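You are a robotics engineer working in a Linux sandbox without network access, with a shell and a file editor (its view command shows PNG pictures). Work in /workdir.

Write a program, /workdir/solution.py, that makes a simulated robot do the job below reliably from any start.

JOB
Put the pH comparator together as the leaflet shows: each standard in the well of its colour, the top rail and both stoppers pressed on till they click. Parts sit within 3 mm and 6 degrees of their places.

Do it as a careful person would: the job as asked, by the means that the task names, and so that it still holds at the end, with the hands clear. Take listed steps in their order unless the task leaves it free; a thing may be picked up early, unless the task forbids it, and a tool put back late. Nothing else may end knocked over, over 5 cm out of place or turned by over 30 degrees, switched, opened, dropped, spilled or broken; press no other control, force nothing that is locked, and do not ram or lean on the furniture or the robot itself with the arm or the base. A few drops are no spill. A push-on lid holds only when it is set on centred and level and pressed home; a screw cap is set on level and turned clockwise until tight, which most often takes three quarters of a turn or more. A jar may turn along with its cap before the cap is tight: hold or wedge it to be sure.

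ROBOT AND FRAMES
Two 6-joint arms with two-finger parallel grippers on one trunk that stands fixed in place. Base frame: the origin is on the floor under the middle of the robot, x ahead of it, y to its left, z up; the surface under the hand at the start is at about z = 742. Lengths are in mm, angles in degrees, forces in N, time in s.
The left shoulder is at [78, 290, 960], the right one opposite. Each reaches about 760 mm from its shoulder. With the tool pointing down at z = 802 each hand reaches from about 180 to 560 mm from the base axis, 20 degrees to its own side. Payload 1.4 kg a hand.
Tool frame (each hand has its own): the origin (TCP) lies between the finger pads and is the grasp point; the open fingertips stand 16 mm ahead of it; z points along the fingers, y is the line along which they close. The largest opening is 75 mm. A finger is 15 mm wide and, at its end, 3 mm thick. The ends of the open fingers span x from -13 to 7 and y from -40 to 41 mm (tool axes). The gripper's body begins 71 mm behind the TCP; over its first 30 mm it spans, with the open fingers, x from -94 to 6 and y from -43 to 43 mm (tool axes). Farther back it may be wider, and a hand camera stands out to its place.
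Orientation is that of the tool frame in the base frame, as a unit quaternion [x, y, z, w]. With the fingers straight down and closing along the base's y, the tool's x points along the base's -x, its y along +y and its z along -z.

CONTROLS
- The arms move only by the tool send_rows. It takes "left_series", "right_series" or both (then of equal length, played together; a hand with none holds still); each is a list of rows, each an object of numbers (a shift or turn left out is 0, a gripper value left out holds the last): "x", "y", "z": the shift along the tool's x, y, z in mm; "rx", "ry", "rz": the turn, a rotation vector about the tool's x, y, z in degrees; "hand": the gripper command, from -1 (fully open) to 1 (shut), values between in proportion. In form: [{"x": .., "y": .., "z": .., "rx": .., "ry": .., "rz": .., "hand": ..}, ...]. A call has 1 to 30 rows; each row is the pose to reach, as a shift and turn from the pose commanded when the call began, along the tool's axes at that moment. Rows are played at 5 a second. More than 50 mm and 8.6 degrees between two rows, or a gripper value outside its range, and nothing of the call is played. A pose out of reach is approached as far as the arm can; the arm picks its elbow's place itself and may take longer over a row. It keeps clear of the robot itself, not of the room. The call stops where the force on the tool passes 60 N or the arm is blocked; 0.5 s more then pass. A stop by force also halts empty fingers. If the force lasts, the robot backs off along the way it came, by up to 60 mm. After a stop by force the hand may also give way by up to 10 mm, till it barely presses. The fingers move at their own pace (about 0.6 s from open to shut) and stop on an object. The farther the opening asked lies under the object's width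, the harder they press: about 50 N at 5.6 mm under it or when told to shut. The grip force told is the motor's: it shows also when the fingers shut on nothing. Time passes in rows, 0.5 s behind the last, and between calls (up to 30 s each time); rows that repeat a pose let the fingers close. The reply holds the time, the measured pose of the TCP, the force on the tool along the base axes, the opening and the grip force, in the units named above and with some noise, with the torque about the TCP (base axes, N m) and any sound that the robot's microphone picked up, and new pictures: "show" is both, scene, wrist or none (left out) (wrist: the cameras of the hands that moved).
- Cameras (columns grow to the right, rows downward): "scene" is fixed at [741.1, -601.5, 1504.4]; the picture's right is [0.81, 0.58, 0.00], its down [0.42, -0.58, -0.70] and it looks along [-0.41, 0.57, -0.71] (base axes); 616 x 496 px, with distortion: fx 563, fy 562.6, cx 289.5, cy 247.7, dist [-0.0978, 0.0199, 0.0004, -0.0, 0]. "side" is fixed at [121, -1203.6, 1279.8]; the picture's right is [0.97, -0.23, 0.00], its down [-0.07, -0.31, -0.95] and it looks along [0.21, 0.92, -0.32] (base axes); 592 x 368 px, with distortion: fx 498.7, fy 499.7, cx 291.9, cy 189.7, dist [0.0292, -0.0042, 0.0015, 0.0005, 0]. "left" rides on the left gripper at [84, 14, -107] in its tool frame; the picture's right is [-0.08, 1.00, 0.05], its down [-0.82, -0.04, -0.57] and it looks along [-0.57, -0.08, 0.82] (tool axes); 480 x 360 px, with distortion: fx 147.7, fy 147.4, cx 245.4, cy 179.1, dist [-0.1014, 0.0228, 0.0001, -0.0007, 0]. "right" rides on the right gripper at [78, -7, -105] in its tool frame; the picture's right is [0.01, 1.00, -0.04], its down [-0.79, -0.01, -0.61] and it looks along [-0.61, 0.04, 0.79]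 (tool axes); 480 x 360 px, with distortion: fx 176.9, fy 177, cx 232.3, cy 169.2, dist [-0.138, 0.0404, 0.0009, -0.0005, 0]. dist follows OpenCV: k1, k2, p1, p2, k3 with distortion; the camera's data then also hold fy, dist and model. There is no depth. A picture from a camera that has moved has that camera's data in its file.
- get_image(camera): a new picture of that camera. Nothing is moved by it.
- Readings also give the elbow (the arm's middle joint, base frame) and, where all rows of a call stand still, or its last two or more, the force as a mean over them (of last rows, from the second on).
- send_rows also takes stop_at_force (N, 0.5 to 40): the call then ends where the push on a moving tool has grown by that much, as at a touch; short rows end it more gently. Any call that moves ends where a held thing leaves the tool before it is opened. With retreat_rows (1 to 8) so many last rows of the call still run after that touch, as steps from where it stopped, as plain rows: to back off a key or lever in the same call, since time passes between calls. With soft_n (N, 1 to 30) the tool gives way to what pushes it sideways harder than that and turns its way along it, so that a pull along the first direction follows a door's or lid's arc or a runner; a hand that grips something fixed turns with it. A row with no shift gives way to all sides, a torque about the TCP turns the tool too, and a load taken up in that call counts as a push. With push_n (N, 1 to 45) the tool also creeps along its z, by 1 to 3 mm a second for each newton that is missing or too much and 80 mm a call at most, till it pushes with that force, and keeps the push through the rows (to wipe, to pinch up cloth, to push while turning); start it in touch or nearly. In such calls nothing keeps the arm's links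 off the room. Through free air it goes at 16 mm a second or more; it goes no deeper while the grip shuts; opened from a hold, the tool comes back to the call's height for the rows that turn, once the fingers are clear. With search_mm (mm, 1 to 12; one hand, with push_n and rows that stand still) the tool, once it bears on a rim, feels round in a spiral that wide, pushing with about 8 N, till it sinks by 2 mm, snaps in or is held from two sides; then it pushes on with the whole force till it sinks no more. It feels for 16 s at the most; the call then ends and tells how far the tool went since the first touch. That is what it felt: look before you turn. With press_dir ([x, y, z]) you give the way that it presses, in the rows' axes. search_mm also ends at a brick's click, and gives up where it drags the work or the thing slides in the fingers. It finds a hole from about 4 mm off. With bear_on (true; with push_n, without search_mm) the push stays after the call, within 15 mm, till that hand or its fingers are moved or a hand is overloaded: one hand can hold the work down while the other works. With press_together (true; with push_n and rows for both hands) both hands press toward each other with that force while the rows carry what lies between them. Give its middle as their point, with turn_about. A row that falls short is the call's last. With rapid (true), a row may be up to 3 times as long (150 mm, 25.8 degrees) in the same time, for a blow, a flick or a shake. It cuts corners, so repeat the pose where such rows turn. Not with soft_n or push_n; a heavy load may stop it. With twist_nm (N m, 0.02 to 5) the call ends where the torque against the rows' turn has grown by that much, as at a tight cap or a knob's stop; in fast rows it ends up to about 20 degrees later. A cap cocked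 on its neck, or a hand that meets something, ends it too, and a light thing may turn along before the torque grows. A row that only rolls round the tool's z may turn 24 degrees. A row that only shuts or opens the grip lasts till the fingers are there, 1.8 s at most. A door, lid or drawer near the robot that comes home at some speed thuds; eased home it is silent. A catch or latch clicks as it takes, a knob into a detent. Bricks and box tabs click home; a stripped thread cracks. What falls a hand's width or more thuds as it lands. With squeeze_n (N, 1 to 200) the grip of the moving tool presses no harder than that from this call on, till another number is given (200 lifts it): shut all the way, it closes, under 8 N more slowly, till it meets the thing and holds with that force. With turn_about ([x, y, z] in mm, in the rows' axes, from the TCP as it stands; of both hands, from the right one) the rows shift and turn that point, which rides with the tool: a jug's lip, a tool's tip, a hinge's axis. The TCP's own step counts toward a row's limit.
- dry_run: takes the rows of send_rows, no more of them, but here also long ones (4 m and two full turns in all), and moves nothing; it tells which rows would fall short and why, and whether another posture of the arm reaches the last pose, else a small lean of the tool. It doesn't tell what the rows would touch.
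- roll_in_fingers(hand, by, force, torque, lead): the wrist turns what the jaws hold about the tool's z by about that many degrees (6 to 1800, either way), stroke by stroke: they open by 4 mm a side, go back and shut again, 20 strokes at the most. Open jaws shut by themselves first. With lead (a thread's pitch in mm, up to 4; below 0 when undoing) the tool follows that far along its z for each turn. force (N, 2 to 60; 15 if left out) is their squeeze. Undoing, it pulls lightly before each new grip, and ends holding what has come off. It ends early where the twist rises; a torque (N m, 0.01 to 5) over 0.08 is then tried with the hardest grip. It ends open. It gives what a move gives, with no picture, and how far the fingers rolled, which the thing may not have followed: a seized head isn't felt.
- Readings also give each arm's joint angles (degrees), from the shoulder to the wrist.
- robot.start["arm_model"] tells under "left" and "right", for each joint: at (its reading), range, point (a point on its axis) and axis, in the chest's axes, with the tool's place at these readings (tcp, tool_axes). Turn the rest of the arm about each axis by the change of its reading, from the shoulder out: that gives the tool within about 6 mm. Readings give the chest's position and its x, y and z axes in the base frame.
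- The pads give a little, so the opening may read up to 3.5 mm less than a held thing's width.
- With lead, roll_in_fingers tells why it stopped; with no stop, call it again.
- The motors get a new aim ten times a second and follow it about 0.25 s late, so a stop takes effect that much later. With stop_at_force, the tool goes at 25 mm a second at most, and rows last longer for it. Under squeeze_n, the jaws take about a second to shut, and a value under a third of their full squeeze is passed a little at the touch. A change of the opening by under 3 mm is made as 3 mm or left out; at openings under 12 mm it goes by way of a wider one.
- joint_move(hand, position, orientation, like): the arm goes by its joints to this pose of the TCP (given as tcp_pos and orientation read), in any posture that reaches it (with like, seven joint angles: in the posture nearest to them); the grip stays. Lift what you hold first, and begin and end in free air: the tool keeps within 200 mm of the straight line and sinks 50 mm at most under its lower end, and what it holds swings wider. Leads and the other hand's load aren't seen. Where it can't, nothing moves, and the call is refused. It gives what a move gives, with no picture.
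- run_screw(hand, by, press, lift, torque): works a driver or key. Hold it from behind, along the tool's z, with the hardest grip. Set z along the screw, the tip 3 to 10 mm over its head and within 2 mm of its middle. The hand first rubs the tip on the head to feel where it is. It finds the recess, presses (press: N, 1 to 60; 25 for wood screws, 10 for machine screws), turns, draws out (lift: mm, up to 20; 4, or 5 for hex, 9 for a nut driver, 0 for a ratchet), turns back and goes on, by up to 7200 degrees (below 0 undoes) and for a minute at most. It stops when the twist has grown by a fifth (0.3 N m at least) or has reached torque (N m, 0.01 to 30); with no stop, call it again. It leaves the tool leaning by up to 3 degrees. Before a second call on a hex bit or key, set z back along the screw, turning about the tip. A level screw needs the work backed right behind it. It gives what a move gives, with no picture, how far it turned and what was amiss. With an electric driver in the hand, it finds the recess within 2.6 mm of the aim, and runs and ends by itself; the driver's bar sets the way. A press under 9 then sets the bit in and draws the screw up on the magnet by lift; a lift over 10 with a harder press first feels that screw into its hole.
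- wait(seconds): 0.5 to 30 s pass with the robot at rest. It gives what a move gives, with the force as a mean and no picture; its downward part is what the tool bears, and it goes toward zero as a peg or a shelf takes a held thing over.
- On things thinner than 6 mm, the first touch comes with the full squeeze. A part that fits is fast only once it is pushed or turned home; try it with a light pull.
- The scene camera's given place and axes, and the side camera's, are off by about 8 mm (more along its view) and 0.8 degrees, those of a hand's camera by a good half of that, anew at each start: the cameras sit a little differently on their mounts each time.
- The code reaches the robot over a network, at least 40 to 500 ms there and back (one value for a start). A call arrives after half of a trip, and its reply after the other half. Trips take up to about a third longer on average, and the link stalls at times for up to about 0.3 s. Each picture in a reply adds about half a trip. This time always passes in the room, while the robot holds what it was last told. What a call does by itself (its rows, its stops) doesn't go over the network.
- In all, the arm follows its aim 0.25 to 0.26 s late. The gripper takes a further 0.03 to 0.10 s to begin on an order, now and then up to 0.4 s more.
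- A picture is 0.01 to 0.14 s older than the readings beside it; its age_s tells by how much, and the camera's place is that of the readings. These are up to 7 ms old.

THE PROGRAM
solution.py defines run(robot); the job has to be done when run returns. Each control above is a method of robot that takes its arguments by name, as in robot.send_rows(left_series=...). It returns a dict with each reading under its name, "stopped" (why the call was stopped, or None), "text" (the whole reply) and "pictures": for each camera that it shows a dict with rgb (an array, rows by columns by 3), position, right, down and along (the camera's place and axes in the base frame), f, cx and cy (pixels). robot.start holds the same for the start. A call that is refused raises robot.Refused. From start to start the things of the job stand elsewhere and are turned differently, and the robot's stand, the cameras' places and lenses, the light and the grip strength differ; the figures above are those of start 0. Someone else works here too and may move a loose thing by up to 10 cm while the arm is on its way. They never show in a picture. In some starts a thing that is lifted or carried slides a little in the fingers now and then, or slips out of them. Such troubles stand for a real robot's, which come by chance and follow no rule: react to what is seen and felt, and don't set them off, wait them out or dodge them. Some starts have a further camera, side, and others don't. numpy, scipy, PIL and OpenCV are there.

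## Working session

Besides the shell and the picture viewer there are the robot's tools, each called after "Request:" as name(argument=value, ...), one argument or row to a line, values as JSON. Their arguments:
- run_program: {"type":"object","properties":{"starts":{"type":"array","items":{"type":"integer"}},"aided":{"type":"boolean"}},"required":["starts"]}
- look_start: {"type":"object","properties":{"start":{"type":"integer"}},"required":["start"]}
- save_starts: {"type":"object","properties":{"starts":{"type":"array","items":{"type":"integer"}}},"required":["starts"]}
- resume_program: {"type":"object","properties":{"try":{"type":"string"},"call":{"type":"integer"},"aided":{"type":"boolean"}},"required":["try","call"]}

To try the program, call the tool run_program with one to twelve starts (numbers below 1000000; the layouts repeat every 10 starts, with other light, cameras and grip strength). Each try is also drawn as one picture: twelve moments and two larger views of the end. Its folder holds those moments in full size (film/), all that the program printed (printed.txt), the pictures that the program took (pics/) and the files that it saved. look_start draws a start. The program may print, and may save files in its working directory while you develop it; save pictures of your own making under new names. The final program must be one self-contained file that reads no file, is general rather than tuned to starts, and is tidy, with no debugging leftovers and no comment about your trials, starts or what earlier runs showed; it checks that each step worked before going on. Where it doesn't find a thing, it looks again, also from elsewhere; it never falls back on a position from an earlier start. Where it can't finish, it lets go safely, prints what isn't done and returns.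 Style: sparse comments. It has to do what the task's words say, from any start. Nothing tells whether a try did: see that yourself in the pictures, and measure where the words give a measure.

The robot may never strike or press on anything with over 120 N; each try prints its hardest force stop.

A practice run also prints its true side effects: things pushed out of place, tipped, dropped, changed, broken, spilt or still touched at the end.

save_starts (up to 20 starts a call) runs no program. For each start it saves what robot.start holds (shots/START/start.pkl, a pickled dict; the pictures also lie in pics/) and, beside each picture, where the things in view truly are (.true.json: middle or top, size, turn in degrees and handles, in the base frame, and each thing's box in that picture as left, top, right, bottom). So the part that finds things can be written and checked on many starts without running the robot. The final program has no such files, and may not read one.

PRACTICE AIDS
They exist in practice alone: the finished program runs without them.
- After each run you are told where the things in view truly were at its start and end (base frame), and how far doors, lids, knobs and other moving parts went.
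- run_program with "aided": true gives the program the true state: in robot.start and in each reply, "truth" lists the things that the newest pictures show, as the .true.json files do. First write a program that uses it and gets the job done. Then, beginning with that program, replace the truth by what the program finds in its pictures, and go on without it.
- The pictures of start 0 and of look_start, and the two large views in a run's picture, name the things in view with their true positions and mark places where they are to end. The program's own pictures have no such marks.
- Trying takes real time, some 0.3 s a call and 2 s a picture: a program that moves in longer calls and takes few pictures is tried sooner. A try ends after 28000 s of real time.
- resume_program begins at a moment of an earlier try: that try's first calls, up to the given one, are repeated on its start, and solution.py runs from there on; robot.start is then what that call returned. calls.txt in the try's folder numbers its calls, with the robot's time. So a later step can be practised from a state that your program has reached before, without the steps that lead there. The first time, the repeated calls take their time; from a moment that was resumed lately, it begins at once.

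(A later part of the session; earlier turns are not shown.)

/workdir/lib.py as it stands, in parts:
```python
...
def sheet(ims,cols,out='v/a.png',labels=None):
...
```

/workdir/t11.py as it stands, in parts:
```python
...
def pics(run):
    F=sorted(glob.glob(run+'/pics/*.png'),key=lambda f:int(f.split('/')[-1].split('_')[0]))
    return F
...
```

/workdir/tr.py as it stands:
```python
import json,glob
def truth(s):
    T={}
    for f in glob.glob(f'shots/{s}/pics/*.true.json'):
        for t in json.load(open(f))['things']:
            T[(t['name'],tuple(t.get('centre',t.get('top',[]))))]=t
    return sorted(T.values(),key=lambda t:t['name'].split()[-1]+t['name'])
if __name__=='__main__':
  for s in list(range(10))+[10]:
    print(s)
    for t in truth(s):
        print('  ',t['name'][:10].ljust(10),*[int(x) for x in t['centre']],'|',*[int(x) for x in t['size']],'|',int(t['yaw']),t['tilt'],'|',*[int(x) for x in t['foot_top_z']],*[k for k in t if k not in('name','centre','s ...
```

Request:
run_program(
  starts=[240,241,242,243,244,245,246,247,248,249],
)

```text
start 240: the program ran to its end; ended at 1568 s after 545 calls; force stops 0; side effects: none; picture: runs/063_start240/film.png
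truly, at the start (base frame, mm): green standard middle [468.0, 286.0, 780.0], turned -167.0 degrees; purple standard middle [301.0, 206.0, 780.0], turned 159.0 degrees; orange standard middle [352.0, 274.0, 780.0], turned -172.0 degrees; blue standard middle [295.0, 268.0, 780.0], turned -149.0 degrees; red standard middle [417.0, 218.0, 780.0], turned 113.0 degrees; teal standard middle [407.0, 254.0, 780.0], turned 72.0 degrees; yellow standard middle [359.0, 212.0, 780.0], turned 149.0 degrees; opal screen middle [332.0, -287.0, 779.0], turned -81.0 degrees; comparator cell middle [510.0, -260.0, 775.0], turned -117.0 degrees; comparator cell middle [464.0, -303.0, 775.0], turned -138.0 degrees; indicator bottle middle [545.0, -316.0, 778.0], turned 158.0 degrees; top rail middle [342.0, -24.0, 764.0], turned -86.0 degrees; cell stopper middle [365.0, -193.0, 760.0], turned -65.0 degrees; cell stopper middle [382.0, -99.0, 760.0], turned 8.0 degrees; brown work board middle [446.0, -28.0, 755.0], turned -84.0 degrees; comparator block middle [472.0, -25.0, 785.0], turned -84.0 degrees
truly, at the end (base frame, mm): green standard middle [491.0, -25.0, 788.0], turned -157.0 degrees; purple standard middle [500.0, -117.0, 788.0], turned 89.0 degrees; orange standard middle [485.0, 37.0, 788.0], turned -133.0 degrees; blue standard middle [498.0, -86.0, 788.0], turned 151.0 degrees; red standard middle [482.0, 68.0, 788.0], turned 143.0 degrees; teal standard middle [495.0, -56.0, 788.0], turned 92.0 degrees; yellow standard middle [489.0, 6.0, 788.0], turned -163.0 degrees; opal screen middle [507.0, -23.0, 787.0], turned 96.0 degrees; comparator cell middle [449.0, -13.0, 783.0], turned -87.0 degrees; comparator cell middle [442.0, 49.0, 783.0], turned -95.0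 degrees; indicator bottle middle [457.0, -99.0, 786.0], turned -180.0 degrees; top rail middle [491.0, -25.0, 821.0], turned -84.0 degrees; cell stopper middle [442.0, 49.0, 810.0], turned -54.0 degrees; cell stopper middle [449.0, -13.0, 810.0], turned 19.0 degrees
The comparator is put together.

start 241: the program ran to its end; ended at 1405 s after 560 calls; force stops 0; side effects: none; picture: runs/063_start241/film.png
truly, at the start (base frame, mm): green standard middle [527.0, 326.0, 770.0], turned -56.0 degrees; purple standard middle [563.0, 368.0, 770.0], turned 59.0 degrees; orange standard middle [464.0, 378.0, 770.0], turned 34.0 degrees; blue standard middle [519.0, 386.0, 770.0], turned -36.0 degrees; red standard middle [416.0, 311.0, 770.0], turned -153.0 degrees; teal standard middle [383.0, 365.0, 770.0], turned 88.0 degrees; yellow standard middle [472.0, 318.0, 770.0], turned -47.0 degrees; opal screen middle [482.0, -166.0, 769.0], turned 98.0 degrees; comparator cell middle [452.0, -141.0, 765.0], turned 152.0 degrees; comparator cell middle [546.0, -194.0, 765.0], turned 168.0 degrees; indicator bottle middle [604.0, -293.0, 761.0], turned 162.0 degrees; top rail middle [419.0, 170.0, 751.0], turned 108.0 degrees; cell stopper middle [674.0, -158.0, 750.0], turned -10.0 degrees; cell stopper middle [544.0, -299.0, 743.0], turned -167.0 degrees
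truly, at the end (base frame, mm): green standard middle [594.0, 95.0, 777.0], turned -43.0 degrees; purple standard middle [612.0, 7.0, 777.0], turned 63.0 degrees; orange standard middle [582.0, 154.0, 777.0], turned 38.0 degrees; blue standard middle [606.0, 37.0, 777.0], turned -33.0 degrees; red standard middle [576.0, 183.0, 777.0], turned -129.0 degrees; teal standard middle [600.0, 66.0, 777.0], turned 62.0 degrees; yellow standard middle [588.0, 124.0, 777.0], turned -33.0 degrees; opal screen middle [609.0, 98.0, 776.0], turned 101.0 degrees; comparator cell middle [540.0, 160.0, 773.0], turned -174.0 degrees; comparator cell middle [552.0, 102.0, 773.0], turned -156.0 degrees; indicator bottle middle [568.0, 22.0, 775.0], turned -164.0 degrees; top rail middle [594.0, 95.0, 809.0], turned 101.0 degrees; cell stopper middle [552.0, 102.0, 799.0], turned 33.0 degrees; cell stopper middle [540.0, 160.0, 799.0], turned -124.0 degrees
middle stopper: it wasn't between the fingers
The comparator is put together.

start 242: the program ran to its end; ended at 1293 s after 521 calls; force stops 0; side effects: none; picture: runs/063_start242/film.png
truly, at the start (base frame, mm): green standard middle [553.0, 108.0, 766.0], turned 160.0 degrees; purple standard middle [452.0, 87.0, 766.0], turned 24.0 degrees; orange standard middle [503.0, 59.0, 766.0], turned -43.0 degrees; blue standard middle [510.0, 146.0, 766.0], turned -131.0 degrees; red standard middle [566.0, 144.0, 766.0], turned 142.0 degrees; teal standard middle [464.0, 126.0, 766.0], turned 79.0 degrees; yellow standard middle [608.0, 164.0, 766.0], turned -37.0 degrees; opal screen middle [436.0, -396.0, 766.0], turned 88.0 degrees; comparator cell middle [465.0, -494.0, 762.0], turned 161.0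 degrees; comparator cell middle [416.0, -218.0, 762.0], turned -73.0 degrees; indicator bottle middle [550.0, -542.0, 757.0], turned 23.0 degrees; top rail middle [453.0, -158.0, 751.0], turned 88.0 degrees; cell stopper middle [537.0, -327.0, 747.0], turned -16.0 degrees; cell stopper middle [486.0, -244.0, 747.0], turned 77.0 degrees
truly, at the end (base frame, mm): green standard middle [594.0, -157.0, 774.0], turned 128.0 degrees; purple standard middle [588.0, -246.0, 774.0], turned -38.0 degrees; orange standard middle [599.0, -97.0, 774.0], turned -86.0 degrees; blue standard middle [590.0, -217.0, 774.0], turned 177.0 degrees; red standard middle [601.0, -67.0, 774.0], turned 120.0 degrees; teal standard middle [593.0, -186.0, 774.0], turned 27.0 degrees; yellow standard middle [597.0, -128.0, 774.0], turned -59.0 degrees; opal screen middle [610.0, -159.0, 773.0], turned -94.0 degrees; comparator cell middle [560.0, -79.0, 769.0], turned -152.0 degrees; comparator cell middle [556.0, -139.0, 769.0], turned -75.0 degrees; indicator bottle middle [550.0, -221.0, 772.0], turned 60.0 degrees; top rail middle [595.0, -157.0, 806.0], turned 86.0 degrees; cell stopper middle [560.0, -79.0, 796.0], turned 102.0 degrees; cell stopper middle [556.0, -139.0, 796.0], turned 115.0 degrees
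The comparator is put together.

start 243: the program ran to its end; ended at 1678 s after 624 calls; force stops 0; side effects: none; picture: runs/063_start243/film.png
truly, at the start (base frame, mm): green standard middle [438.0, 276.0, 782.0], turned 120.0 degrees; purple standard middle [562.0, 246.0, 782.0], turned -86.0 degrees; orange standard middle [558.0, 306.0, 782.0], turned -140.0 degrees; blue standard middle [604.0, 336.0, 782.0], turned 45.0 degrees; red standard middle [486.0, 323.0, 782.0], turned -20.0 degrees; teal standard middle [496.0, 266.0, 782.0], turned -31.0 degrees; yellow standard middle [451.0, 239.0, 782.0], turned 77.0 degrees; opal screen middle [490.0, -255.0, 781.0], turned 107.0 degrees; comparator cell middle [543.0, -324.0, 777.0], turned 74.0 degrees; comparator cell middle [440.0, -342.0, 770.0], turned 47.0 degrees; indicator bottle middle [630.0, -398.0, 773.0], turned 150.0 degrees; top rail middle [501.0, 215.0, 760.0], turned 6.0 degrees; cell stopper middle [526.0, -164.0, 762.0], turned 165.0 degrees; cell stopper middle [425.0, -122.0, 755.0], turned -49.0 degrees
truly, at the end (base frame, mm): green standard middle [594.0, 11.0, 789.0], turned 128.0 degrees; purple standard middle [614.0, -76.0, 789.0], turned -117.0 degrees; orange standard middle [580.0, 68.0, 789.0], turned -131.0 degrees; blue standard middle [607.0, -47.0, 789.0], turned 44.0 degrees; red standard middle [573.0, 97.0, 789.0], turned -1.0 degrees; teal standard middle [600.0, -18.0, 789.0], turned -31.0 degrees; yellow standard middle [587.0, 39.0, 789.0], turned 96.0 degrees; opal screen middle [608.0, 14.0, 788.0], turned 103.0 degrees; comparator cell middle [551.0, 16.0, 785.0], turned 105.0 degrees; comparator cell middle [537.0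, 73.0, 785.0], turned 106.0 degrees; indicator bottle middle [570.0, -63.0, 787.0], turned 179.0 degrees; top rail middle [593.0, 11.0, 821.0], turned 103.0 degrees; cell stopper middle [551.0, 16.0, 811.0], turned -155.0 degrees; cell stopper middle [537.0, 73.0, 811.0], turned -69.0 degrees
top rail: left hand: the part slipped out
top rail: the left hand can't get there
The comparator is put together.

start 244: the program ran to its end; ended at 1428 s after 559 calls; force stops 0; side effects: none; picture: runs/063_start244/film.png
truly, at the start (base frame, mm): green standard middle [379.0, 253.0, 768.0], turned 15.0 degrees; purple standard middle [419.0, 327.0, 768.0], turned -93.0 degrees; orange standard middle [323.0, 240.0, 768.0], turned 67.0 degrees; blue standard middle [364.0, 313.0, 768.0], turned 87.0 degrees; red standard middle [251.0, 262.0, 768.0], turned 76.0 degrees; teal standard middle [268.0, 226.0, 768.0], turned 75.0 degrees; yellow standard middle [309.0, 300.0, 768.0], turned 163.0 degrees; opal screen middle [403.0, -250.0, 767.0], turned 100.0 degrees; comparator cell middle [369.0, -128.0, 763.0], turned 130.0 degrees; comparator cell middle [531.0, -214.0, 763.0], turned 61.0 degrees; indicator bottle middle [591.0, -258.0, 766.0], turned -95.0 degrees; top rail middle [308.0, 72.0, 751.0], turned -68.0 degrees; cell stopper middle [408.0, -385.0, 740.0], turned -42.0 degrees; cell stopper middle [308.0, -151.0, 740.0], turned -133.0 degrees; brown work board middle [442.0, 19.0, 743.0], turned -76.0 degrees; comparator block middle [466.0, 25.0, 772.0], turned -76.0 degrees
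truly, at the end (base frame, mm): green standard middle [481.0, 27.0, 775.0], turned 45.0 degrees; purple standard middle [504.0, -62.0, 775.0], turned -92.0 degrees; orange standard middle [467.0, 85.0, 775.0], turned 138.0 degrees; blue standard middle [496.0, -33.0, 775.0], turned 76.0 degrees; red standard middle [459.0, 115.0, 775.0], turned 175.0 degrees; teal standard middle [489.0, -3.0, 775.0], turned 5.0 degrees; yellow standard middle [474.0, 56.0, 775.0], turned 123.0 degrees; opal screen middle [497.0, 30.0, 774.0], turned 104.0 degrees; comparator cell middle [438.0, 32.0, 770.0], turned 110.0 degrees; comparator cell middle [423.0, 91.0, 770.0], turned 100.0 degrees; indicator bottle middle [458.0, -49.0, 773.0], turned -66.0 degrees; top rail middle [481.0, 27.0, 808.0], turned -76.0 degrees; cell stopper middle [423.0, 91.0, 797.0], turned 46.0 degrees; cell stopper middle [438.0, 32.0, 797.0], turned -83.0 degrees
top rail: it isn't where it was
The comparator is put together.

start 245: the program ran to its end; ended at 1242 s after 483 calls; force stops 0; side effects: none; picture: runs/063_start245/film.png
truly, at the start (base frame, mm): green standard middle [335.0, 217.0, 783.0], turned 12.0 degrees; purple standard middle [400.0, 162.0, 783.0], turned -66.0 degrees; orange standard middle [457.0, 169.0, 783.0], turned -68.0 degrees; blue standard middle [463.0, 211.0, 783.0], turned -41.0 degrees; red standard middle [401.0, 203.0, 783.0], turned -50.0 degrees; teal standard middle [342.0, 155.0, 783.0], turned -113.0 degrees; yellow standard middle [507.0, 238.0, 783.0], turned 179.0 degrees; opal screen middle [404.0, -339.0, 782.0], turned 97.0 degrees; comparator cell middle [352.0, -188.0, 778.0], turned -4.0 degrees; comparator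 cell middle [509.0, -337.0, 778.0], turned 38.0 degrees; indicator bottle middle [513.0, -471.0, 773.0], turned -177.0 degrees; top rail middle [398.0, -69.0, 766.0], turned 97.0 degrees; cell stopper middle [430.0, -306.0, 762.0], turned -54.0 degrees; cell stopper middle [536.0, -245.0, 762.0], turned 114.0 degrees; brown work board middle [492.0, -74.0, 758.0], turned -83.0 degrees; comparator block middle [517.0, -71.0, 787.0], turned -83.0 degrees
truly, at the end (base frame, mm): green standard middle [509.0, -72.0, 790.0], turned -42.0 degrees; purple standard middle [513.0, -165.0, 790.0], turned -130.0 degrees; orange standard middle [505.0, -12.0, 790.0], turned -52.0 degrees; blue standard middle [512.0, -134.0, 790.0], turned -96.0 degrees; red standard middle [504.0, 20.0, 790.0], turned -14.0 degrees; teal standard middle [510.0, -103.0, 790.0], turned -167.0 degrees; yellow standard middle [507.0, -42.0, 790.0], turned -176.0 degrees; opal screen middle [524.0, -71.0, 789.0], turned -87.0 degrees; comparator cell middle [464.0, 2.0, 785.0], turned -5.0 degrees; comparator cell middle [467.0, -59.0, 785.0], turned 64.0 degrees; indicator bottle middle [471.0, -143.0, 788.0], turned -152.0 degrees; top rail middle [509.0, -73.0, 823.0], turned -87.0 degrees; cell stopper middle [464.0, 2.0, 812.0], turned -19.0 degrees; cell stopper middle [467.0, -59.0, 812.0], turned 49.0 degrees
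The comparator is put together.

start 246: the program ran to its end; ended at 1208 s after 489 calls; force stops 0; side effects: none; picture: runs/063_start246/film.png
truly, at the start (base frame, mm): green standard middle [330.0, 269.0, 782.0], turned -92.0 degrees; purple standard middle [356.0, 233.0, 782.0], turned -80.0 degrees; orange standard middle [288.0, 195.0, 782.0], turned -154.0 degrees; blue standard middle [288.0, 284.0, 782.0], turned 19.0 degrees; red standard middle [411.0, 215.0, 782.0], turned 111.0 degrees; teal standard middle [459.0, 315.0, 782.0], turned 42.0 degrees; yellow standard middle [402.0, 305.0, 782.0], turned 64.0 degrees; opal screen middle [381.0, -255.0, 781.0], turned 95.0 degrees; comparator cell middle [433.0, -367.0, 777.0], turned -125.0 degrees; comparator cell middle [563.0, -254.0, 777.0], turned 128.0 degrees; indicator bottle middle [472.0, -406.0, 772.0], turned 41.0 degrees; top rail middle [348.0, -6.0, 765.0], turned 107.0 degrees; cell stopper middle [512.0, -152.0, 761.0], turned 18.0 degrees; cell stopper middle [412.0, -235.0, 761.0], turned 15.0 degrees
truly, at the end (base frame, mm): green standard middle [502.0, 10.0, 789.0], turned -31.0 degrees; purple standard middle [520.0, -81.0, 789.0], turned -130.0 degrees; orange standard middle [492.0, 70.0, 789.0], turned -74.0 degrees; blue standard middle [514.0, -50.0, 789.0], turned -41.0 degrees; red standard middle [486.0, 101.0, 789.0], turned 151.0 degrees; teal standard middle [509.0, -21.0, 789.0], turned 52.0 degrees; yellow standard middle [497.0, 40.0, 789.0], turned 74.0 degrees; opal screen middle [518.0, 13.0, 788.0], turned 100.0 degrees; comparator cell middle [448.0, 79.0, 784.0], turned -75.0 degrees; comparator cell middle [460.0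, 18.0, 784.0], turned 158.0 degrees; indicator bottle middle [474.0, -66.0, 787.0], turned 71.0 degrees; top rail middle [503.0, 10.0, 822.0], turned -80.0 degrees; cell stopper middle [460.0, 18.0, 811.0], turned -11.0 degrees; cell stopper middle [448.0, 79.0, 811.0], turned 58.0 degrees
The comparator is put together.

start 247: the program ran to its end; ended at 1111 s after 447 calls; force stops 0; side effects: none; picture: runs/063_start247/film.png
truly, at the start (base frame, mm): green standard middle [472.0, 45.0, 768.0], turned 61.0 degrees; purple standard middle [528.0, 38.0, 768.0], turned 63.0 degrees; orange standard middle [472.0, 135.0, 768.0], turned -129.0 degrees; blue standard middle [396.0, 71.0, 768.0], turned 177.0 degrees; red standard middle [423.0, 113.0, 768.0], turned 40.0 degrees; teal standard middle [592.0, 92.0, 768.0], turned 168.0 degrees; yellow standard middle [533.0, 127.0, 768.0], turned 70.0 degrees; opal screen middle [355.0, -434.0, 767.0], turned 83.0 degrees; comparator cell middle [376.0, -578.0, 756.0], turned 18.0 degrees; comparator cell middle [423.0, -366.0, 764.0], turned -118.0 degrees; indicator bottle middle [483.0, -545.0, 766.0], turned -101.0 degrees; top rail middle [416.0, -106.0, 752.0], turned -83.0 degrees; cell stopper middle [324.0, -269.0, 741.0], turned 39.0 degrees; cell stopper middle [308.0, -523.0, 748.0], turned -28.0 degrees; brown work board middle [503.0, -202.0, 744.0], turned -97.0 degrees; comparator block middle [528.0, -205.0, 773.0], turned -97.0 degrees
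truly, at the end (base frame, mm): green standard middle [544.0, -207.0, 776.0], turned 10.0 degrees; purple standard middle [533.0, -298.0, 776.0], turned 23.0 degrees; orange standard middle [552.0, -147.0, 776.0], turned -178.0 degrees; blue standard middle [537.0, -267.0, 776.0], turned 127.0 degrees; red standard middle [555.0, -117.0, 776.0], turned -1.0 degrees; teal standard middle [541.0, -237.0, 776.0], turned 128.0 degrees; yellow standard middle [548.0, -177.0, 776.0], turned 20.0 degrees; opal screen middle [559.0, -208.0, 775.0], turned -97.0 degrees; comparator cell middle [513.0, -127.0, 771.0], turned 68.0 degrees; comparator cell middle [505.0, -187.0, 771.0], turned -107.0 degrees; indicator bottle middle [495.0, -270.0, 774.0], turned -81.0 degrees; top rail middle [544.0, -207.0, 808.0], turned 83.0 degrees; cell stopper middle [505.0, -187.0, 798.0], turned 69.0 degrees; cell stopper middle [513.0, -127.0, 798.0], turned 60.0 degrees; comparator block middle [528.0, -205.0, 773.0], turned -97.0 degrees
The comparator is put together.

start 248: the program ran to its end; ended at 1235 s after 488 calls; force stops 0; side effects: none; picture: runs/063_start248/film.png
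truly, at the start (base frame, mm): green standard middle [327.0, 181.0, 770.0], turned -56.0 degrees; purple standard middle [384.0, 240.0, 770.0], turned -79.0 degrees; orange standard middle [381.0, 202.0, 770.0], turned 115.0 degrees; blue standard middle [495.0, 237.0, 770.0], turned -127.0 degrees; red standard middle [440.0, 238.0, 770.0], turned 7.0 degrees; teal standard middle [329.0, 241.0, 770.0], turned 31.0 degrees; yellow standard middle [438.0, 178.0, 770.0], turned 2.0 degrees; opal screen middle [316.0, -298.0, 769.0], turned 89.0 degrees; comparator cell middle [522.0, -360.0, 766.0], turned 114.0 degrees; comparator cell middle [352.0, -267.0, 766.0], turned 4.0 degrees; indicator bottle middle [378.0, -491.0, 761.0], turned -137.0 degrees; top rail middle [340.0, -37.0, 755.0], turned 89.0 degrees; cell stopper middle [414.0, -346.0, 751.0], turned -151.0 degrees; cell stopper middle [307.0, -48.0, 751.0], turned 30.0 degrees; brown work board middle [437.0, -58.0, 746.0], turned -91.0 degrees; comparator block middle [461.0, -59.0, 775.0], turned -91.0 degrees
truly, at the end (base frame, mm): green standard middle [477.0, -59.0, 778.0], turned -116.0 degrees; purple standard middle [475.0, -148.0, 778.0], turned -140.0 degrees; orange standard middle [479.0, -1.0, 778.0], turned 145.0 degrees; blue standard middle [476.0, -119.0, 778.0], turned -127.0 degrees; red standard middle [480.0, 29.0, 778.0], turned 27.0 degrees; teal standard middle [477.0, -89.0, 778.0], turned 90.0 degrees; yellow standard middle [478.0, -29.0, 778.0], turned 19.0 degrees; opal screen middle [492.0, -59.0, 777.0], turned 89.0 degrees; comparator cell middle [440.0, 16.0, 773.0], turned 165.0 degrees; comparator cell middle [438.0, -43.0, 773.0], turned -4.0 degrees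; indicator bottle middle [435.0, -125.0, 776.0], turned -107.0 degrees; top rail middle [477.0, -59.0, 809.0], turned 88.0 degrees; cell stopper middle [440.0, 16.0, 799.0], turned -101.0 degrees; cell stopper middle [438.0, -43.0, 799.0], turned -9.0 degrees
The comparator is put together.

start 249: the program ran to its end; ended at 1322 s after 544 calls; force stops 0; side effects: none; picture: runs/063_start249/film.png
truly, at the start (base frame, mm): green standard middle [478.0, 34.0, 772.0], turned -117.0 degrees; purple standard middle [596.0, 16.0, 772.0], turned -5.0 degrees; orange standard middle [537.0, 25.0, 772.0], turned -94.0 degrees; blue standard middle [463.0, 88.0, 772.0], turned 154.0 degrees; red standard middle [603.0, 107.0, 772.0], turned 154.0 degrees; teal standard middle [665.0, 70.0, 772.0], turned -161.0 degrees; yellow standard middle [547.0, 89.0, 772.0], turned 173.0 degrees; opal screen middle [397.0, -474.0, 771.0], turned 81.0 degrees; comparator cell middle [465.0, -402.0, 767.0], turned -130.0 degrees; comparator cell middle [384.0, -369.0, 767.0], turned -36.0 degrees; indicator bottle middle [458.0, -519.0, 770.0], turned -126.0 degrees; top rail middle [447.0, -191.0, 755.0], turned 76.0 degrees; cell stopper middle [392.0, -250.0, 751.0], turned -67.0 degrees; cell stopper middle [438.0, -483.0, 751.0], turned -135.0 degrees; brown work board middle [561.0, -236.0, 746.0], turned -99.0 degrees; comparator block middle [586.0, -240.0, 777.0], turned -99.0 degrees
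truly, at the end (base frame, mm): green standard middle [587.0, -239.0, 780.0], turned -172.0 degrees; purple standard middle [565.0, -333.0, 780.0], turned -49.0 degrees; orange standard middle [601.0, -177.0, 780.0], turned -138.0 degrees; blue standard middle [572.0, -302.0, 780.0], turned 100.0 degrees; red standard middle [609.0, -146.0, 780.0], turned 111.0 degrees; teal standard middle [580.0, -270.0, 780.0], turned 135.0 degrees; yellow standard middle [594.0, -208.0, 780.0], turned 119.0 degrees; opal screen middle [603.0, -243.0, 779.0], turned -103.0 degrees; comparator cell middle [549.0, -215.0, 775.0], turned -122.0 degrees; comparator cell middle [563.0, -153.0, 775.0], turned 10.0 degrees; indicator bottle middle [529.0, -299.0, 778.0], turned -100.0 degrees; top rail middle [587.0, -240.0, 814.0], turned 77.0 degrees; cell stopper middle [549.0, -215.0, 803.0], turned -39.0 degrees; cell stopper middle [563.0, -153.0, 803.0], turned -69.0 degrees; comparator block middle [570.0, -236.0, 777.0], turned -103.0 degrees
The comparator is put together.
```

```bash
cd /workdir; cat > t31.py <<'E'
import numpy as np
# purple blue teal green yellow orange red, screen, cell, cell, bottle, rail, stopper, stopper
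D={240:[(500,-117,788),(498,-86,788),(495,-56,788),(491,-25,788),(489,6,788),(485,37,788),(482,68,788),(507,-23,787),(449,-13,783),(442,49,783),(457,-99,786),(491,-25,821),(449,-13,810),(442,49,810)],
241:[(612,7,777),(606,37,777),(600,66,777),(594,95,777),(588,124,777),(582,154,777),(576,183,777),(609,98,776),(552,102,773),(540,160,773),(568,22,775),(594,95,809),(552,102,799),(540,160,799)],
242:[(588,-246,774),(590,-217,774),(593,-186,774),(594,-157,774),(597,-128,774),(599,-97,774),(601,-67,774),(610,-159,773),(556,-139,769),(560,-79,769),(550,-221,772),(595,-157,806),(556,-139,796),(560,-79,796)],
243:[(614,-76,789),(607,-47,789),(600,-18,789),(594,11,789),(587,39,789),(580,68,789),(573,97,789),(608,14,788),(551,16,785),(537,73,785),(570,-63,787),(593,11,821),(551,16,811),(537,73,811)],
244:[(504,-62,775),(496,-33,775),(489,-3,775),(481,27,775),(474,56,775),(467,85,775),(459,115,775),(497,30,774),(438,32,770),(423,91,770),(458,-49,773),(481,27,808),(438,32,797),(423,91,797)],
245:[(513,-165,790),(512,-134,790),(510,-103,790),(509,-72,790),(507,-42,790),(505,-12,790),(504,20,790),(524,-71,789),(467,-59,785),(464,2,785),(471,-143,788),(509,-73,823),(467,-59,812),(464,2,812)],
246:[(520,-81,789),(514,-50,789),(509,-21,789),(502,10,789),(497,40,789),(492,70,789),(486,101,789),(518,13,788),(460,18,784),(448,79,784),(474,-66,787),(503,10,822),(460,18,811),(448,79,811)],
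247:[(533,-298,776),(537,-267,776),(541,-237,776),(544,-207,776),(548,-177,776),(552,-147,776),(555,-117,776),(559,-208,775),(505,-187,771),(513,-127,771),(495,-270,774),(544,-207,808),(505,-187,798),(513,-127,798)],
248:[(475,-148,778),(476,-119,778),(477,-89,778),(477,-59,778),(478,-29,778),(479,-1,778),(480,29,778),(492,-59,777),(438,-43,773),(440,16,773),(435,-125,776),(477,-59,809),(438,-43,799),(440,16,799)],
249:[(565,-333,780),(572,-302,780),(580,-270,780),(587,-239,780),(594,-208,780),(601,-177,780),(609,-146,780),(603,-243,779),(549,-215,775),(563,-153,775),(529,-299,778),(587,-240,814),(549,-215,803),(563,-153,803)]}
L=[]
for s,p in D.items():
    p=np.array(p,float); c=p[:7].mean(0); u=np.polyfit(np.arange(7),p[:7],1)[0]; k=np.linalg.norm(u)/30; u/=np.linalg.norm(u)
    R=np.array([np.cross(u,[0,0,1]),u,[0,0,1]]); L.append((s,k,(p-c)@R.T/k))
M=np.median([q for _,_,q in L],0); print(np.round(M,1).tolist())
for s,k,q in L: print(s,'scale %.3f'%k,'worst offset from the common pattern %.1f mm'%(k*np.linalg.norm(q-M,axis=1).max()))
E
python3 t31.py; for s in 240 241 242 243 244 245 246 247 248 249; do echo $s $(grep -ci 'snap\|click' runs/063_start$s/calls.txt) $(grep -ci 'thud' runs/063_start$s/calls.txt); done; ls runs/063_start243 runs/063_start243/film; head -5 runs/063_start243/calls.txt; ls runs/063_start243/pics | wc -l; cat t11.py
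```

```text
[[-0.1, -90.2, 0.0], [0.0, -60.0, 0.0], [0.3, -29.8, 0.0], [-0.3, 0.3, 0.0], [0.0, 29.9, 0.0], [0.0, 59.9, 0.0], [-0.1, 90.1, 0.0], [15.1, 0.1, -1.0], [-39.9, 15.3, -4.9], [-40.2, 75.2, -4.9], [-40.4, -67.3, -2.0], [-0.2, -0.0, 32.1], [-39.9, 15.3, 21.6], [-40.2, 75.2, 21.6]]
240 scale 1.032 worst offset from the common pattern 1.0 mm
241 scale 0.996 worst offset from the common pattern 1.0 mm
242 scale 0.997 worst offset from the common pattern 1.2 mm
243 scale 0.986 worst offset from the common pattern 1.4 mm
244 scale 1.014 worst offset from the common pattern 0.8 mm
245 scale 1.025 worst offset from the common pattern 0.9 mm
246 scale 1.026 worst offset from the common pattern 1.0 mm
247 scale 1.011 worst offset from the common pattern 1.1 mm
248 scale 0.985 worst offset from the common pattern 1.0 mm
249 scale 1.067 worst offset from the common pattern 1.6 mm
240 0 0
241 0 0
242 0 0
243 0 0
244 0 0
245 0 0
246 0 0
247 0 0
248 0 0
249 0 0
runs/063_start243:
calls.txt
film
film.png
pics
printed.txt
solution.py

runs/063_start243/film:
00_0s.png
01_48s.png
02_110s.png
03_167s.png
04_246s.png
05_370s.png
06_571s.png
07_796s.png
08_1007s.png
09_1182s.png
10_1457s.png
11_1678s.png
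1 1.0 s joint_move
2 2.0 s joint_move
3 2.0 s get_image
4 3.5 s joint_move
5 10.1 s send_rows
264
from lib import *
def pics(run):
    F=sorted(glob.glob(run+'/pics/*.png'),key=lambda f:int(f.split('/')[-1].split('_')[0]))
    return F
if __name__=='__main__':
    F=pics(sys.argv[1]); sel=eval(sys.argv[2]); S=float(sys.argv[3]); cols=int(sys.argv[4]); box=eval(sys.argv[5]) if len(sys.argv)>5 else (0,0,480,360)
    ims=[cv2.resize(np.array(Image.open(F[k]).convert('RGB').crop(box)),None,fx=S,fy=S,interpolation=cv2.INTER_AREA if S<1 else cv2.INTER_CUBIC) for k in sel]
    sheet(ims,cols,labels=[f'{k} '+F[k].split('/')[-1][:-4] for k in sel])
```

View /workdir/runs/063_start243/film.png

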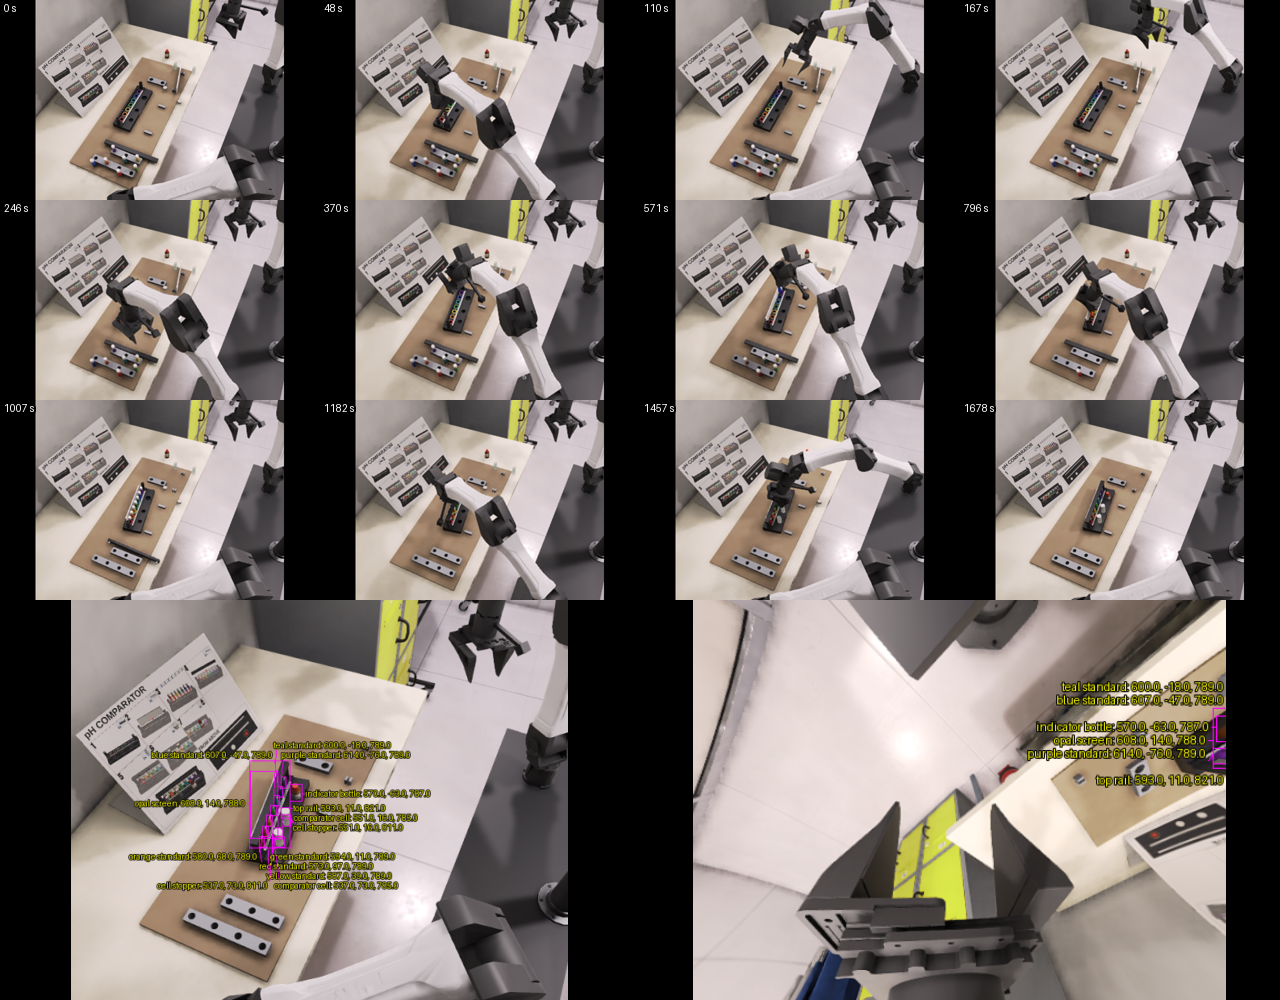

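View /workdir/runs/063_start241/film.png

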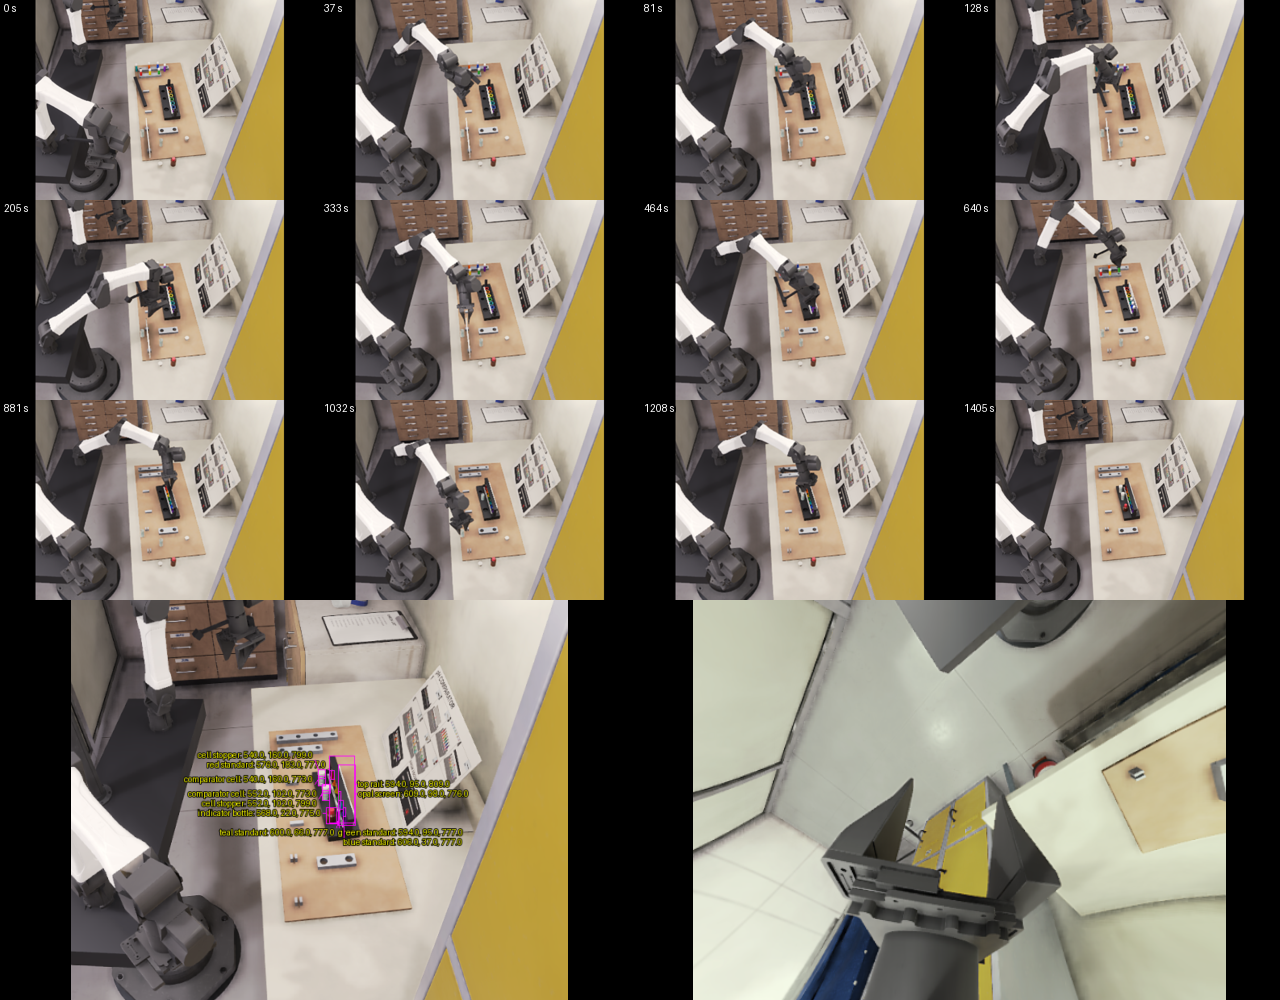

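```bash
cd /workdir; cmp solution.py runs/063_start243/solution.py && echo same; cat runs/063_start243/printed.txt; ls runs/063_start243/pics/*.png | sed 's#.*/##' | sort -n | tr '\n' ' ' | cut -c1-2200; echo; awk '$2>900 && $2<1120' runs/063_start243/calls.txt | tr '\n' '|' | sed 's/send_rows/r/g; s/get_image/I/g; s/joint_move/J/g; s/ s / /g'; echo; grep -n -i 'start\|trial\|earlier\|debug\|todo' solution.py; grep -n 'print(' solution.py; sed -n 1,27p solution.py
```

```text
same
top rail: left hand: the part slipped out
top rail: the left hand can't get there
The comparator is put together.
000_left.png 000_right.png 000_scene.png 000_side.png 003_scene.png 008_left.png 011_left.png 015_left.png 019_left.png 024_left.png 027_left.png 029_left.png 033_left.png 040_right.png 043_right.png 047_right.png 050_right.png 054_right.png 057_right.png 059_right.png 063_right.png 067_right.png 071_right.png 074_right.png 076_right.png 080_right.png 083_right.png 086_right.png 089_right.png 093_right.png 095_right.png 098_right.png 100_right.png 102_right.png 108_left.png 110_left.png 113_left.png 115_left.png 119_left.png 121_left.png 123_left.png 126_left.png 129_left.png 137_left.png 139_left.png 150_left.png 153_left.png 167_left.png 169_left.png 184_right.png 186_right.png 192_left.png 205_left.png 207_left.png 216_left.png 220_left.png 235_left.png 237_left.png 244_left.png 248_left.png 256_left.png 258_left.png 267_left.png 271_left.png 282_left.png 284_left.png 293_left.png 297_left.png 306_left.png 308_left.png 319_left.png 322_left.png 330_left.png 333_left.png 339_left.png 343_left.png 353_left.png 355_left.png 364_left.png 367_left.png 378_left.png 380_left.png 383_left.png 385_left.png 387_left.png 390_left.png 392_left.png 395_left.png 397_left.png 399_left.png 406_right.png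 419_right.png 422_right.png 433_right.png 436_right.png 438_right.png 440_right.png 445_left.png 448_left.png 460_left.png 462_left.png 476_right.png 478_right.png 480_right.png 496_right.png 504_right.png 506_right.png 512_right.png 518_right.png 521_right.png 533_right.png 535_right.png 543_right.png 555_right.png 558_right.png 570_right.png 572_right.png 587_right.png 599_right.png 603_left.png 618_left.png 627_left.png 629_left.png 640_left.png 642_left.png 656_right.png 665_right.png 667_right.png 675_right.png 677_right.png 679_right.png 681_right.png 

334 906.2 r|335 907.6 r|336 907.7 I|337 912.4 r|338 912.5 I|339 917.5 r|340 917.6 I|341 954.0 r|342 954.1 I|343 957.6 r|344 957.7 I|345 964.4 r|346 965.8 r|347 965.9 I|348 970.6 r|349 970.7 I|350 975.8 r|351 975.9 I|352 1007.2 J|353 1008.1 J|354 1014.7 r|355 1019.3 r|356 1022.0 r|357 1022.1 I|358 1024.5 r|359 1027.5 r|360 1030.5 r|361 1033.5 r|362 1034.9 r|363 1037.5 r|364 1040.5 r|365 1047.2 r|366 1051.2 r|367 1053.8 r|368 1056.4 r|369 1059.0 r|370 1059.0 I|371 1062.2 r|372 1062.2 I|373 1065.4 r|374 1068.0 r|375 1070.0 r|376 1071.8 r|377 1073.8 r|378 1075.0 r|379 1078.6 r|380 1081.6 r|381 1088.2 r|382 1091.2 r|383 1091.3 I|384 1098.1 r|385 1099.9 r|386 1099.9 I|387 1104.0 r|388 1104.1 I|389 1110.8 r|390 1110.9 I|391 1113.0 J|392 1113.8 J|
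796:        self.linkage = Linkage(robot.start["arm_model"][side], np.array(robot.start["chest position"]))
802:        self.read(robot.start)
804:        view = View(robot.start["pictures"][side])
823:        heard = " ".join(row for row in reply["text"].splitlines() if row.startswith("heard"))
1045:        start = base = self.linkage.inverse(self.command)
1048:            command = start - self.bend(point, force * UP)
1058:        self.send(np.linspace(base, start, 8)[1:])
1414:        arm, start, drop = self.arm, self.arm.tool, self.miss()[:, 2].mean() - height
1418:            arm.move(shifted(start, -(drop + more) * UP), pace=3)
1513:        first = self.robot.start["pictures"]
1839:        """Slide the block along its x with the fingertips, which start at a point of its frame and go down by dip."""
1843:            start, low = self.block.T, shifted(arm.tool, -dip * UP)
1846:            self.block.T = shifted(start, (arm.tool - low)[:3, 3] * [1, 1, 0] - 5 * way)
1850:            self.drawn += offset(self.block.T, start)
1506:                print(setback)
1852:            print(f"{self.block.name}: {setback}")
1913:                print(f"{part.name}: {setback}")
1933:                print(f"{part.name}: {setback}")
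1979:        print(f"Stopped: {trouble}.")
1983:        print(f"The hands may not be clear: {trouble}.")
1985:    print("Not in place: " + ", ".join(undone) if undone else "The comparator is put together.")
"""Assemble the pH comparator with two soft arms guided by their hand cameras.

All planning is done in the kit's frame: the origin lies on the board under the green well, x points
from the wells to the screen's slot, y toward the red well, z up. The wells are 30 units apart, so a
unit is about a millimetre; each arm measures the true scale along with its own errors.
"""
import itertools

import cv2
import numpy as np
from numpy.linalg import inv, norm
from scipy.linalg import block_diag
from scipy.optimize import linear_sum_assignment
from scipy.spatial.transform import Rotation

DOWN = np.diag([-1.0, 1.0, -1.0])
UP = np.array([0.0, 0.0, 1.0])


class Trouble(Exception):
    """The job can't go on."""


class Setback(Trouble):
    """A step did not work out, but may do so when tried anew."""
```

```bash
cd /workdir; python3 t11.py runs/063_start243 'range(75,87)' 0.8 4; cp v/a.png v/slip243.png; python3 - <<'E'
from lib import *
from t11 import pics
ims=[];lab=[]
for s in range(240,250):
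    f=pics(f'runs/063_start{s}')[-1]
    ims.append(cv2.resize(np.array(Image.open(f).convert('RGB').crop((90,0,390,230))),None,fx=1.1,fy=1.1,interpolation=cv2.INTER_CUBIC)); lab.append(str(s))
sheet(ims,5,labels=lab)
E
```

```text
(no output)
```

View /workdir/v/slip243.png

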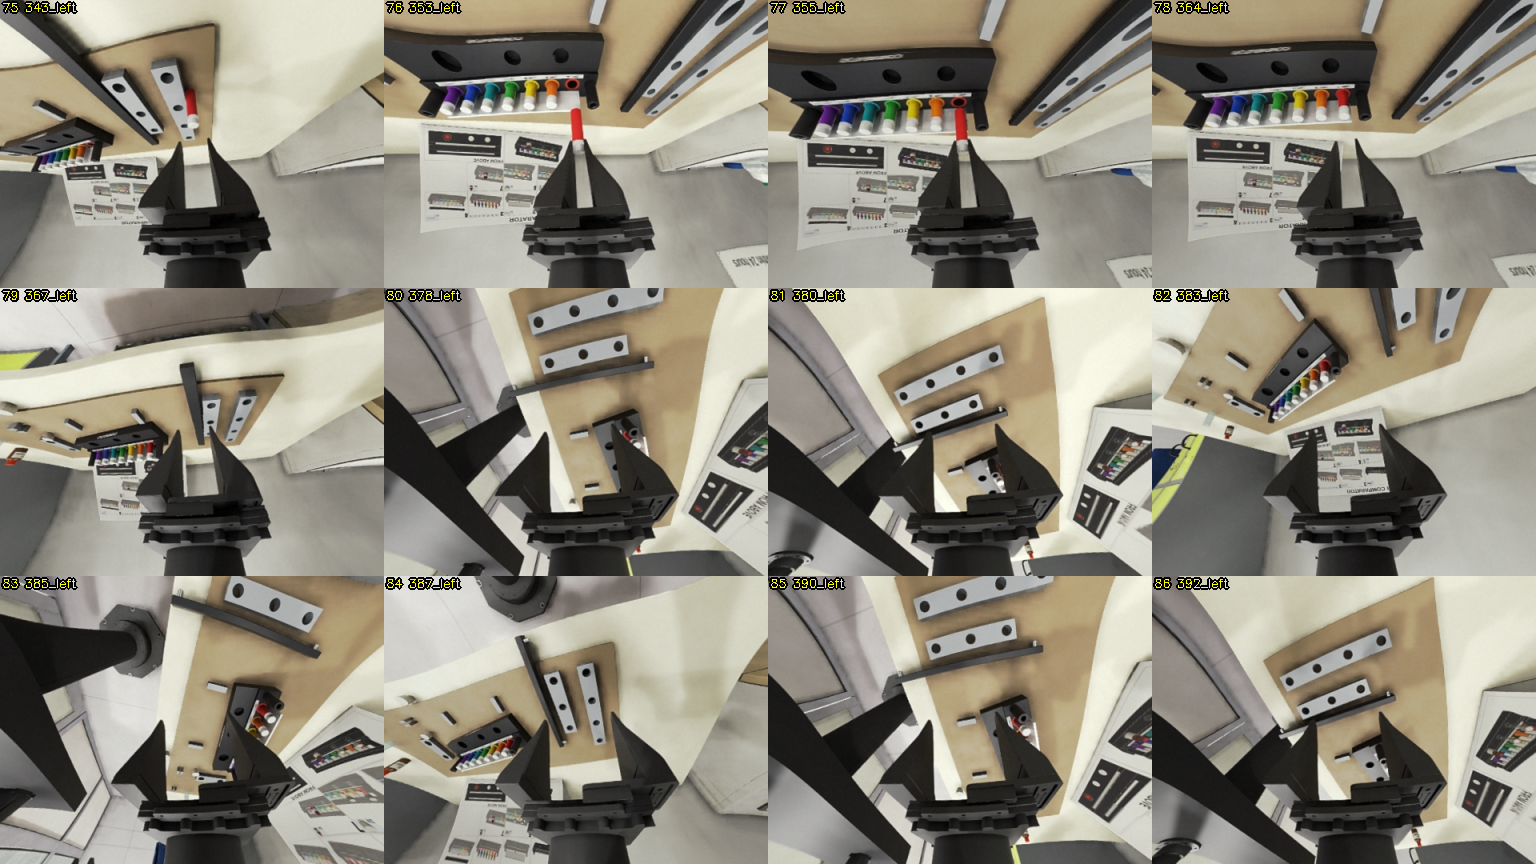

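View /workdir/v/a.png

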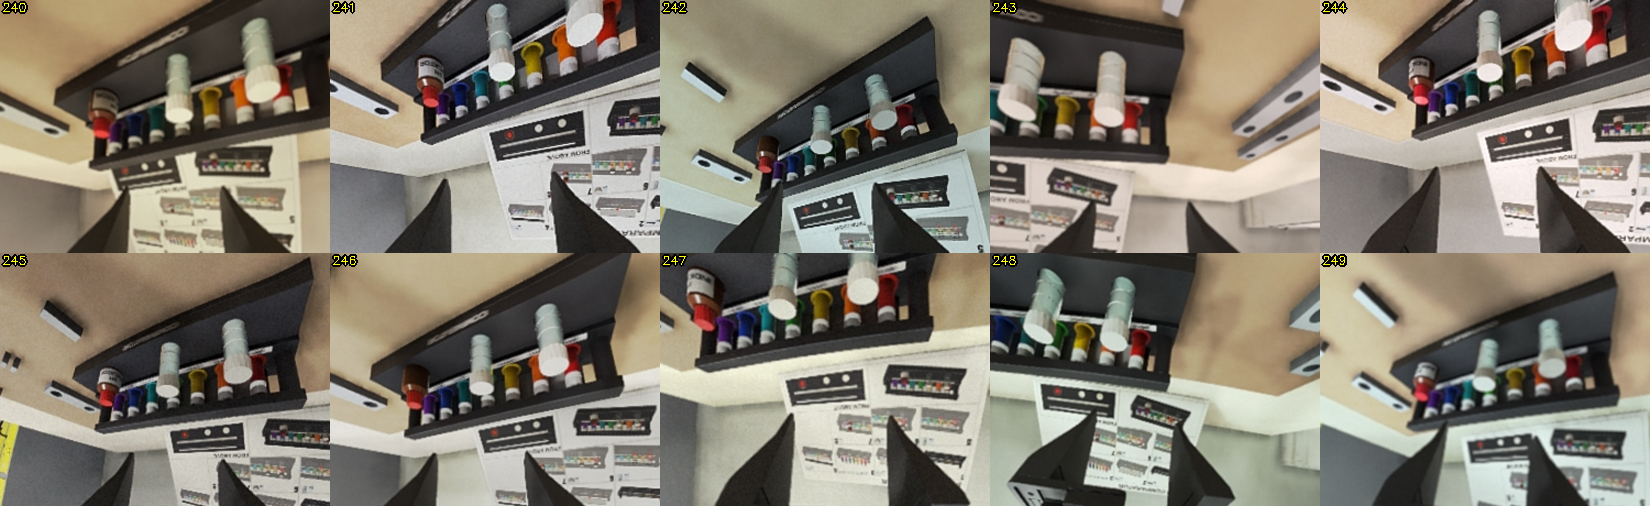

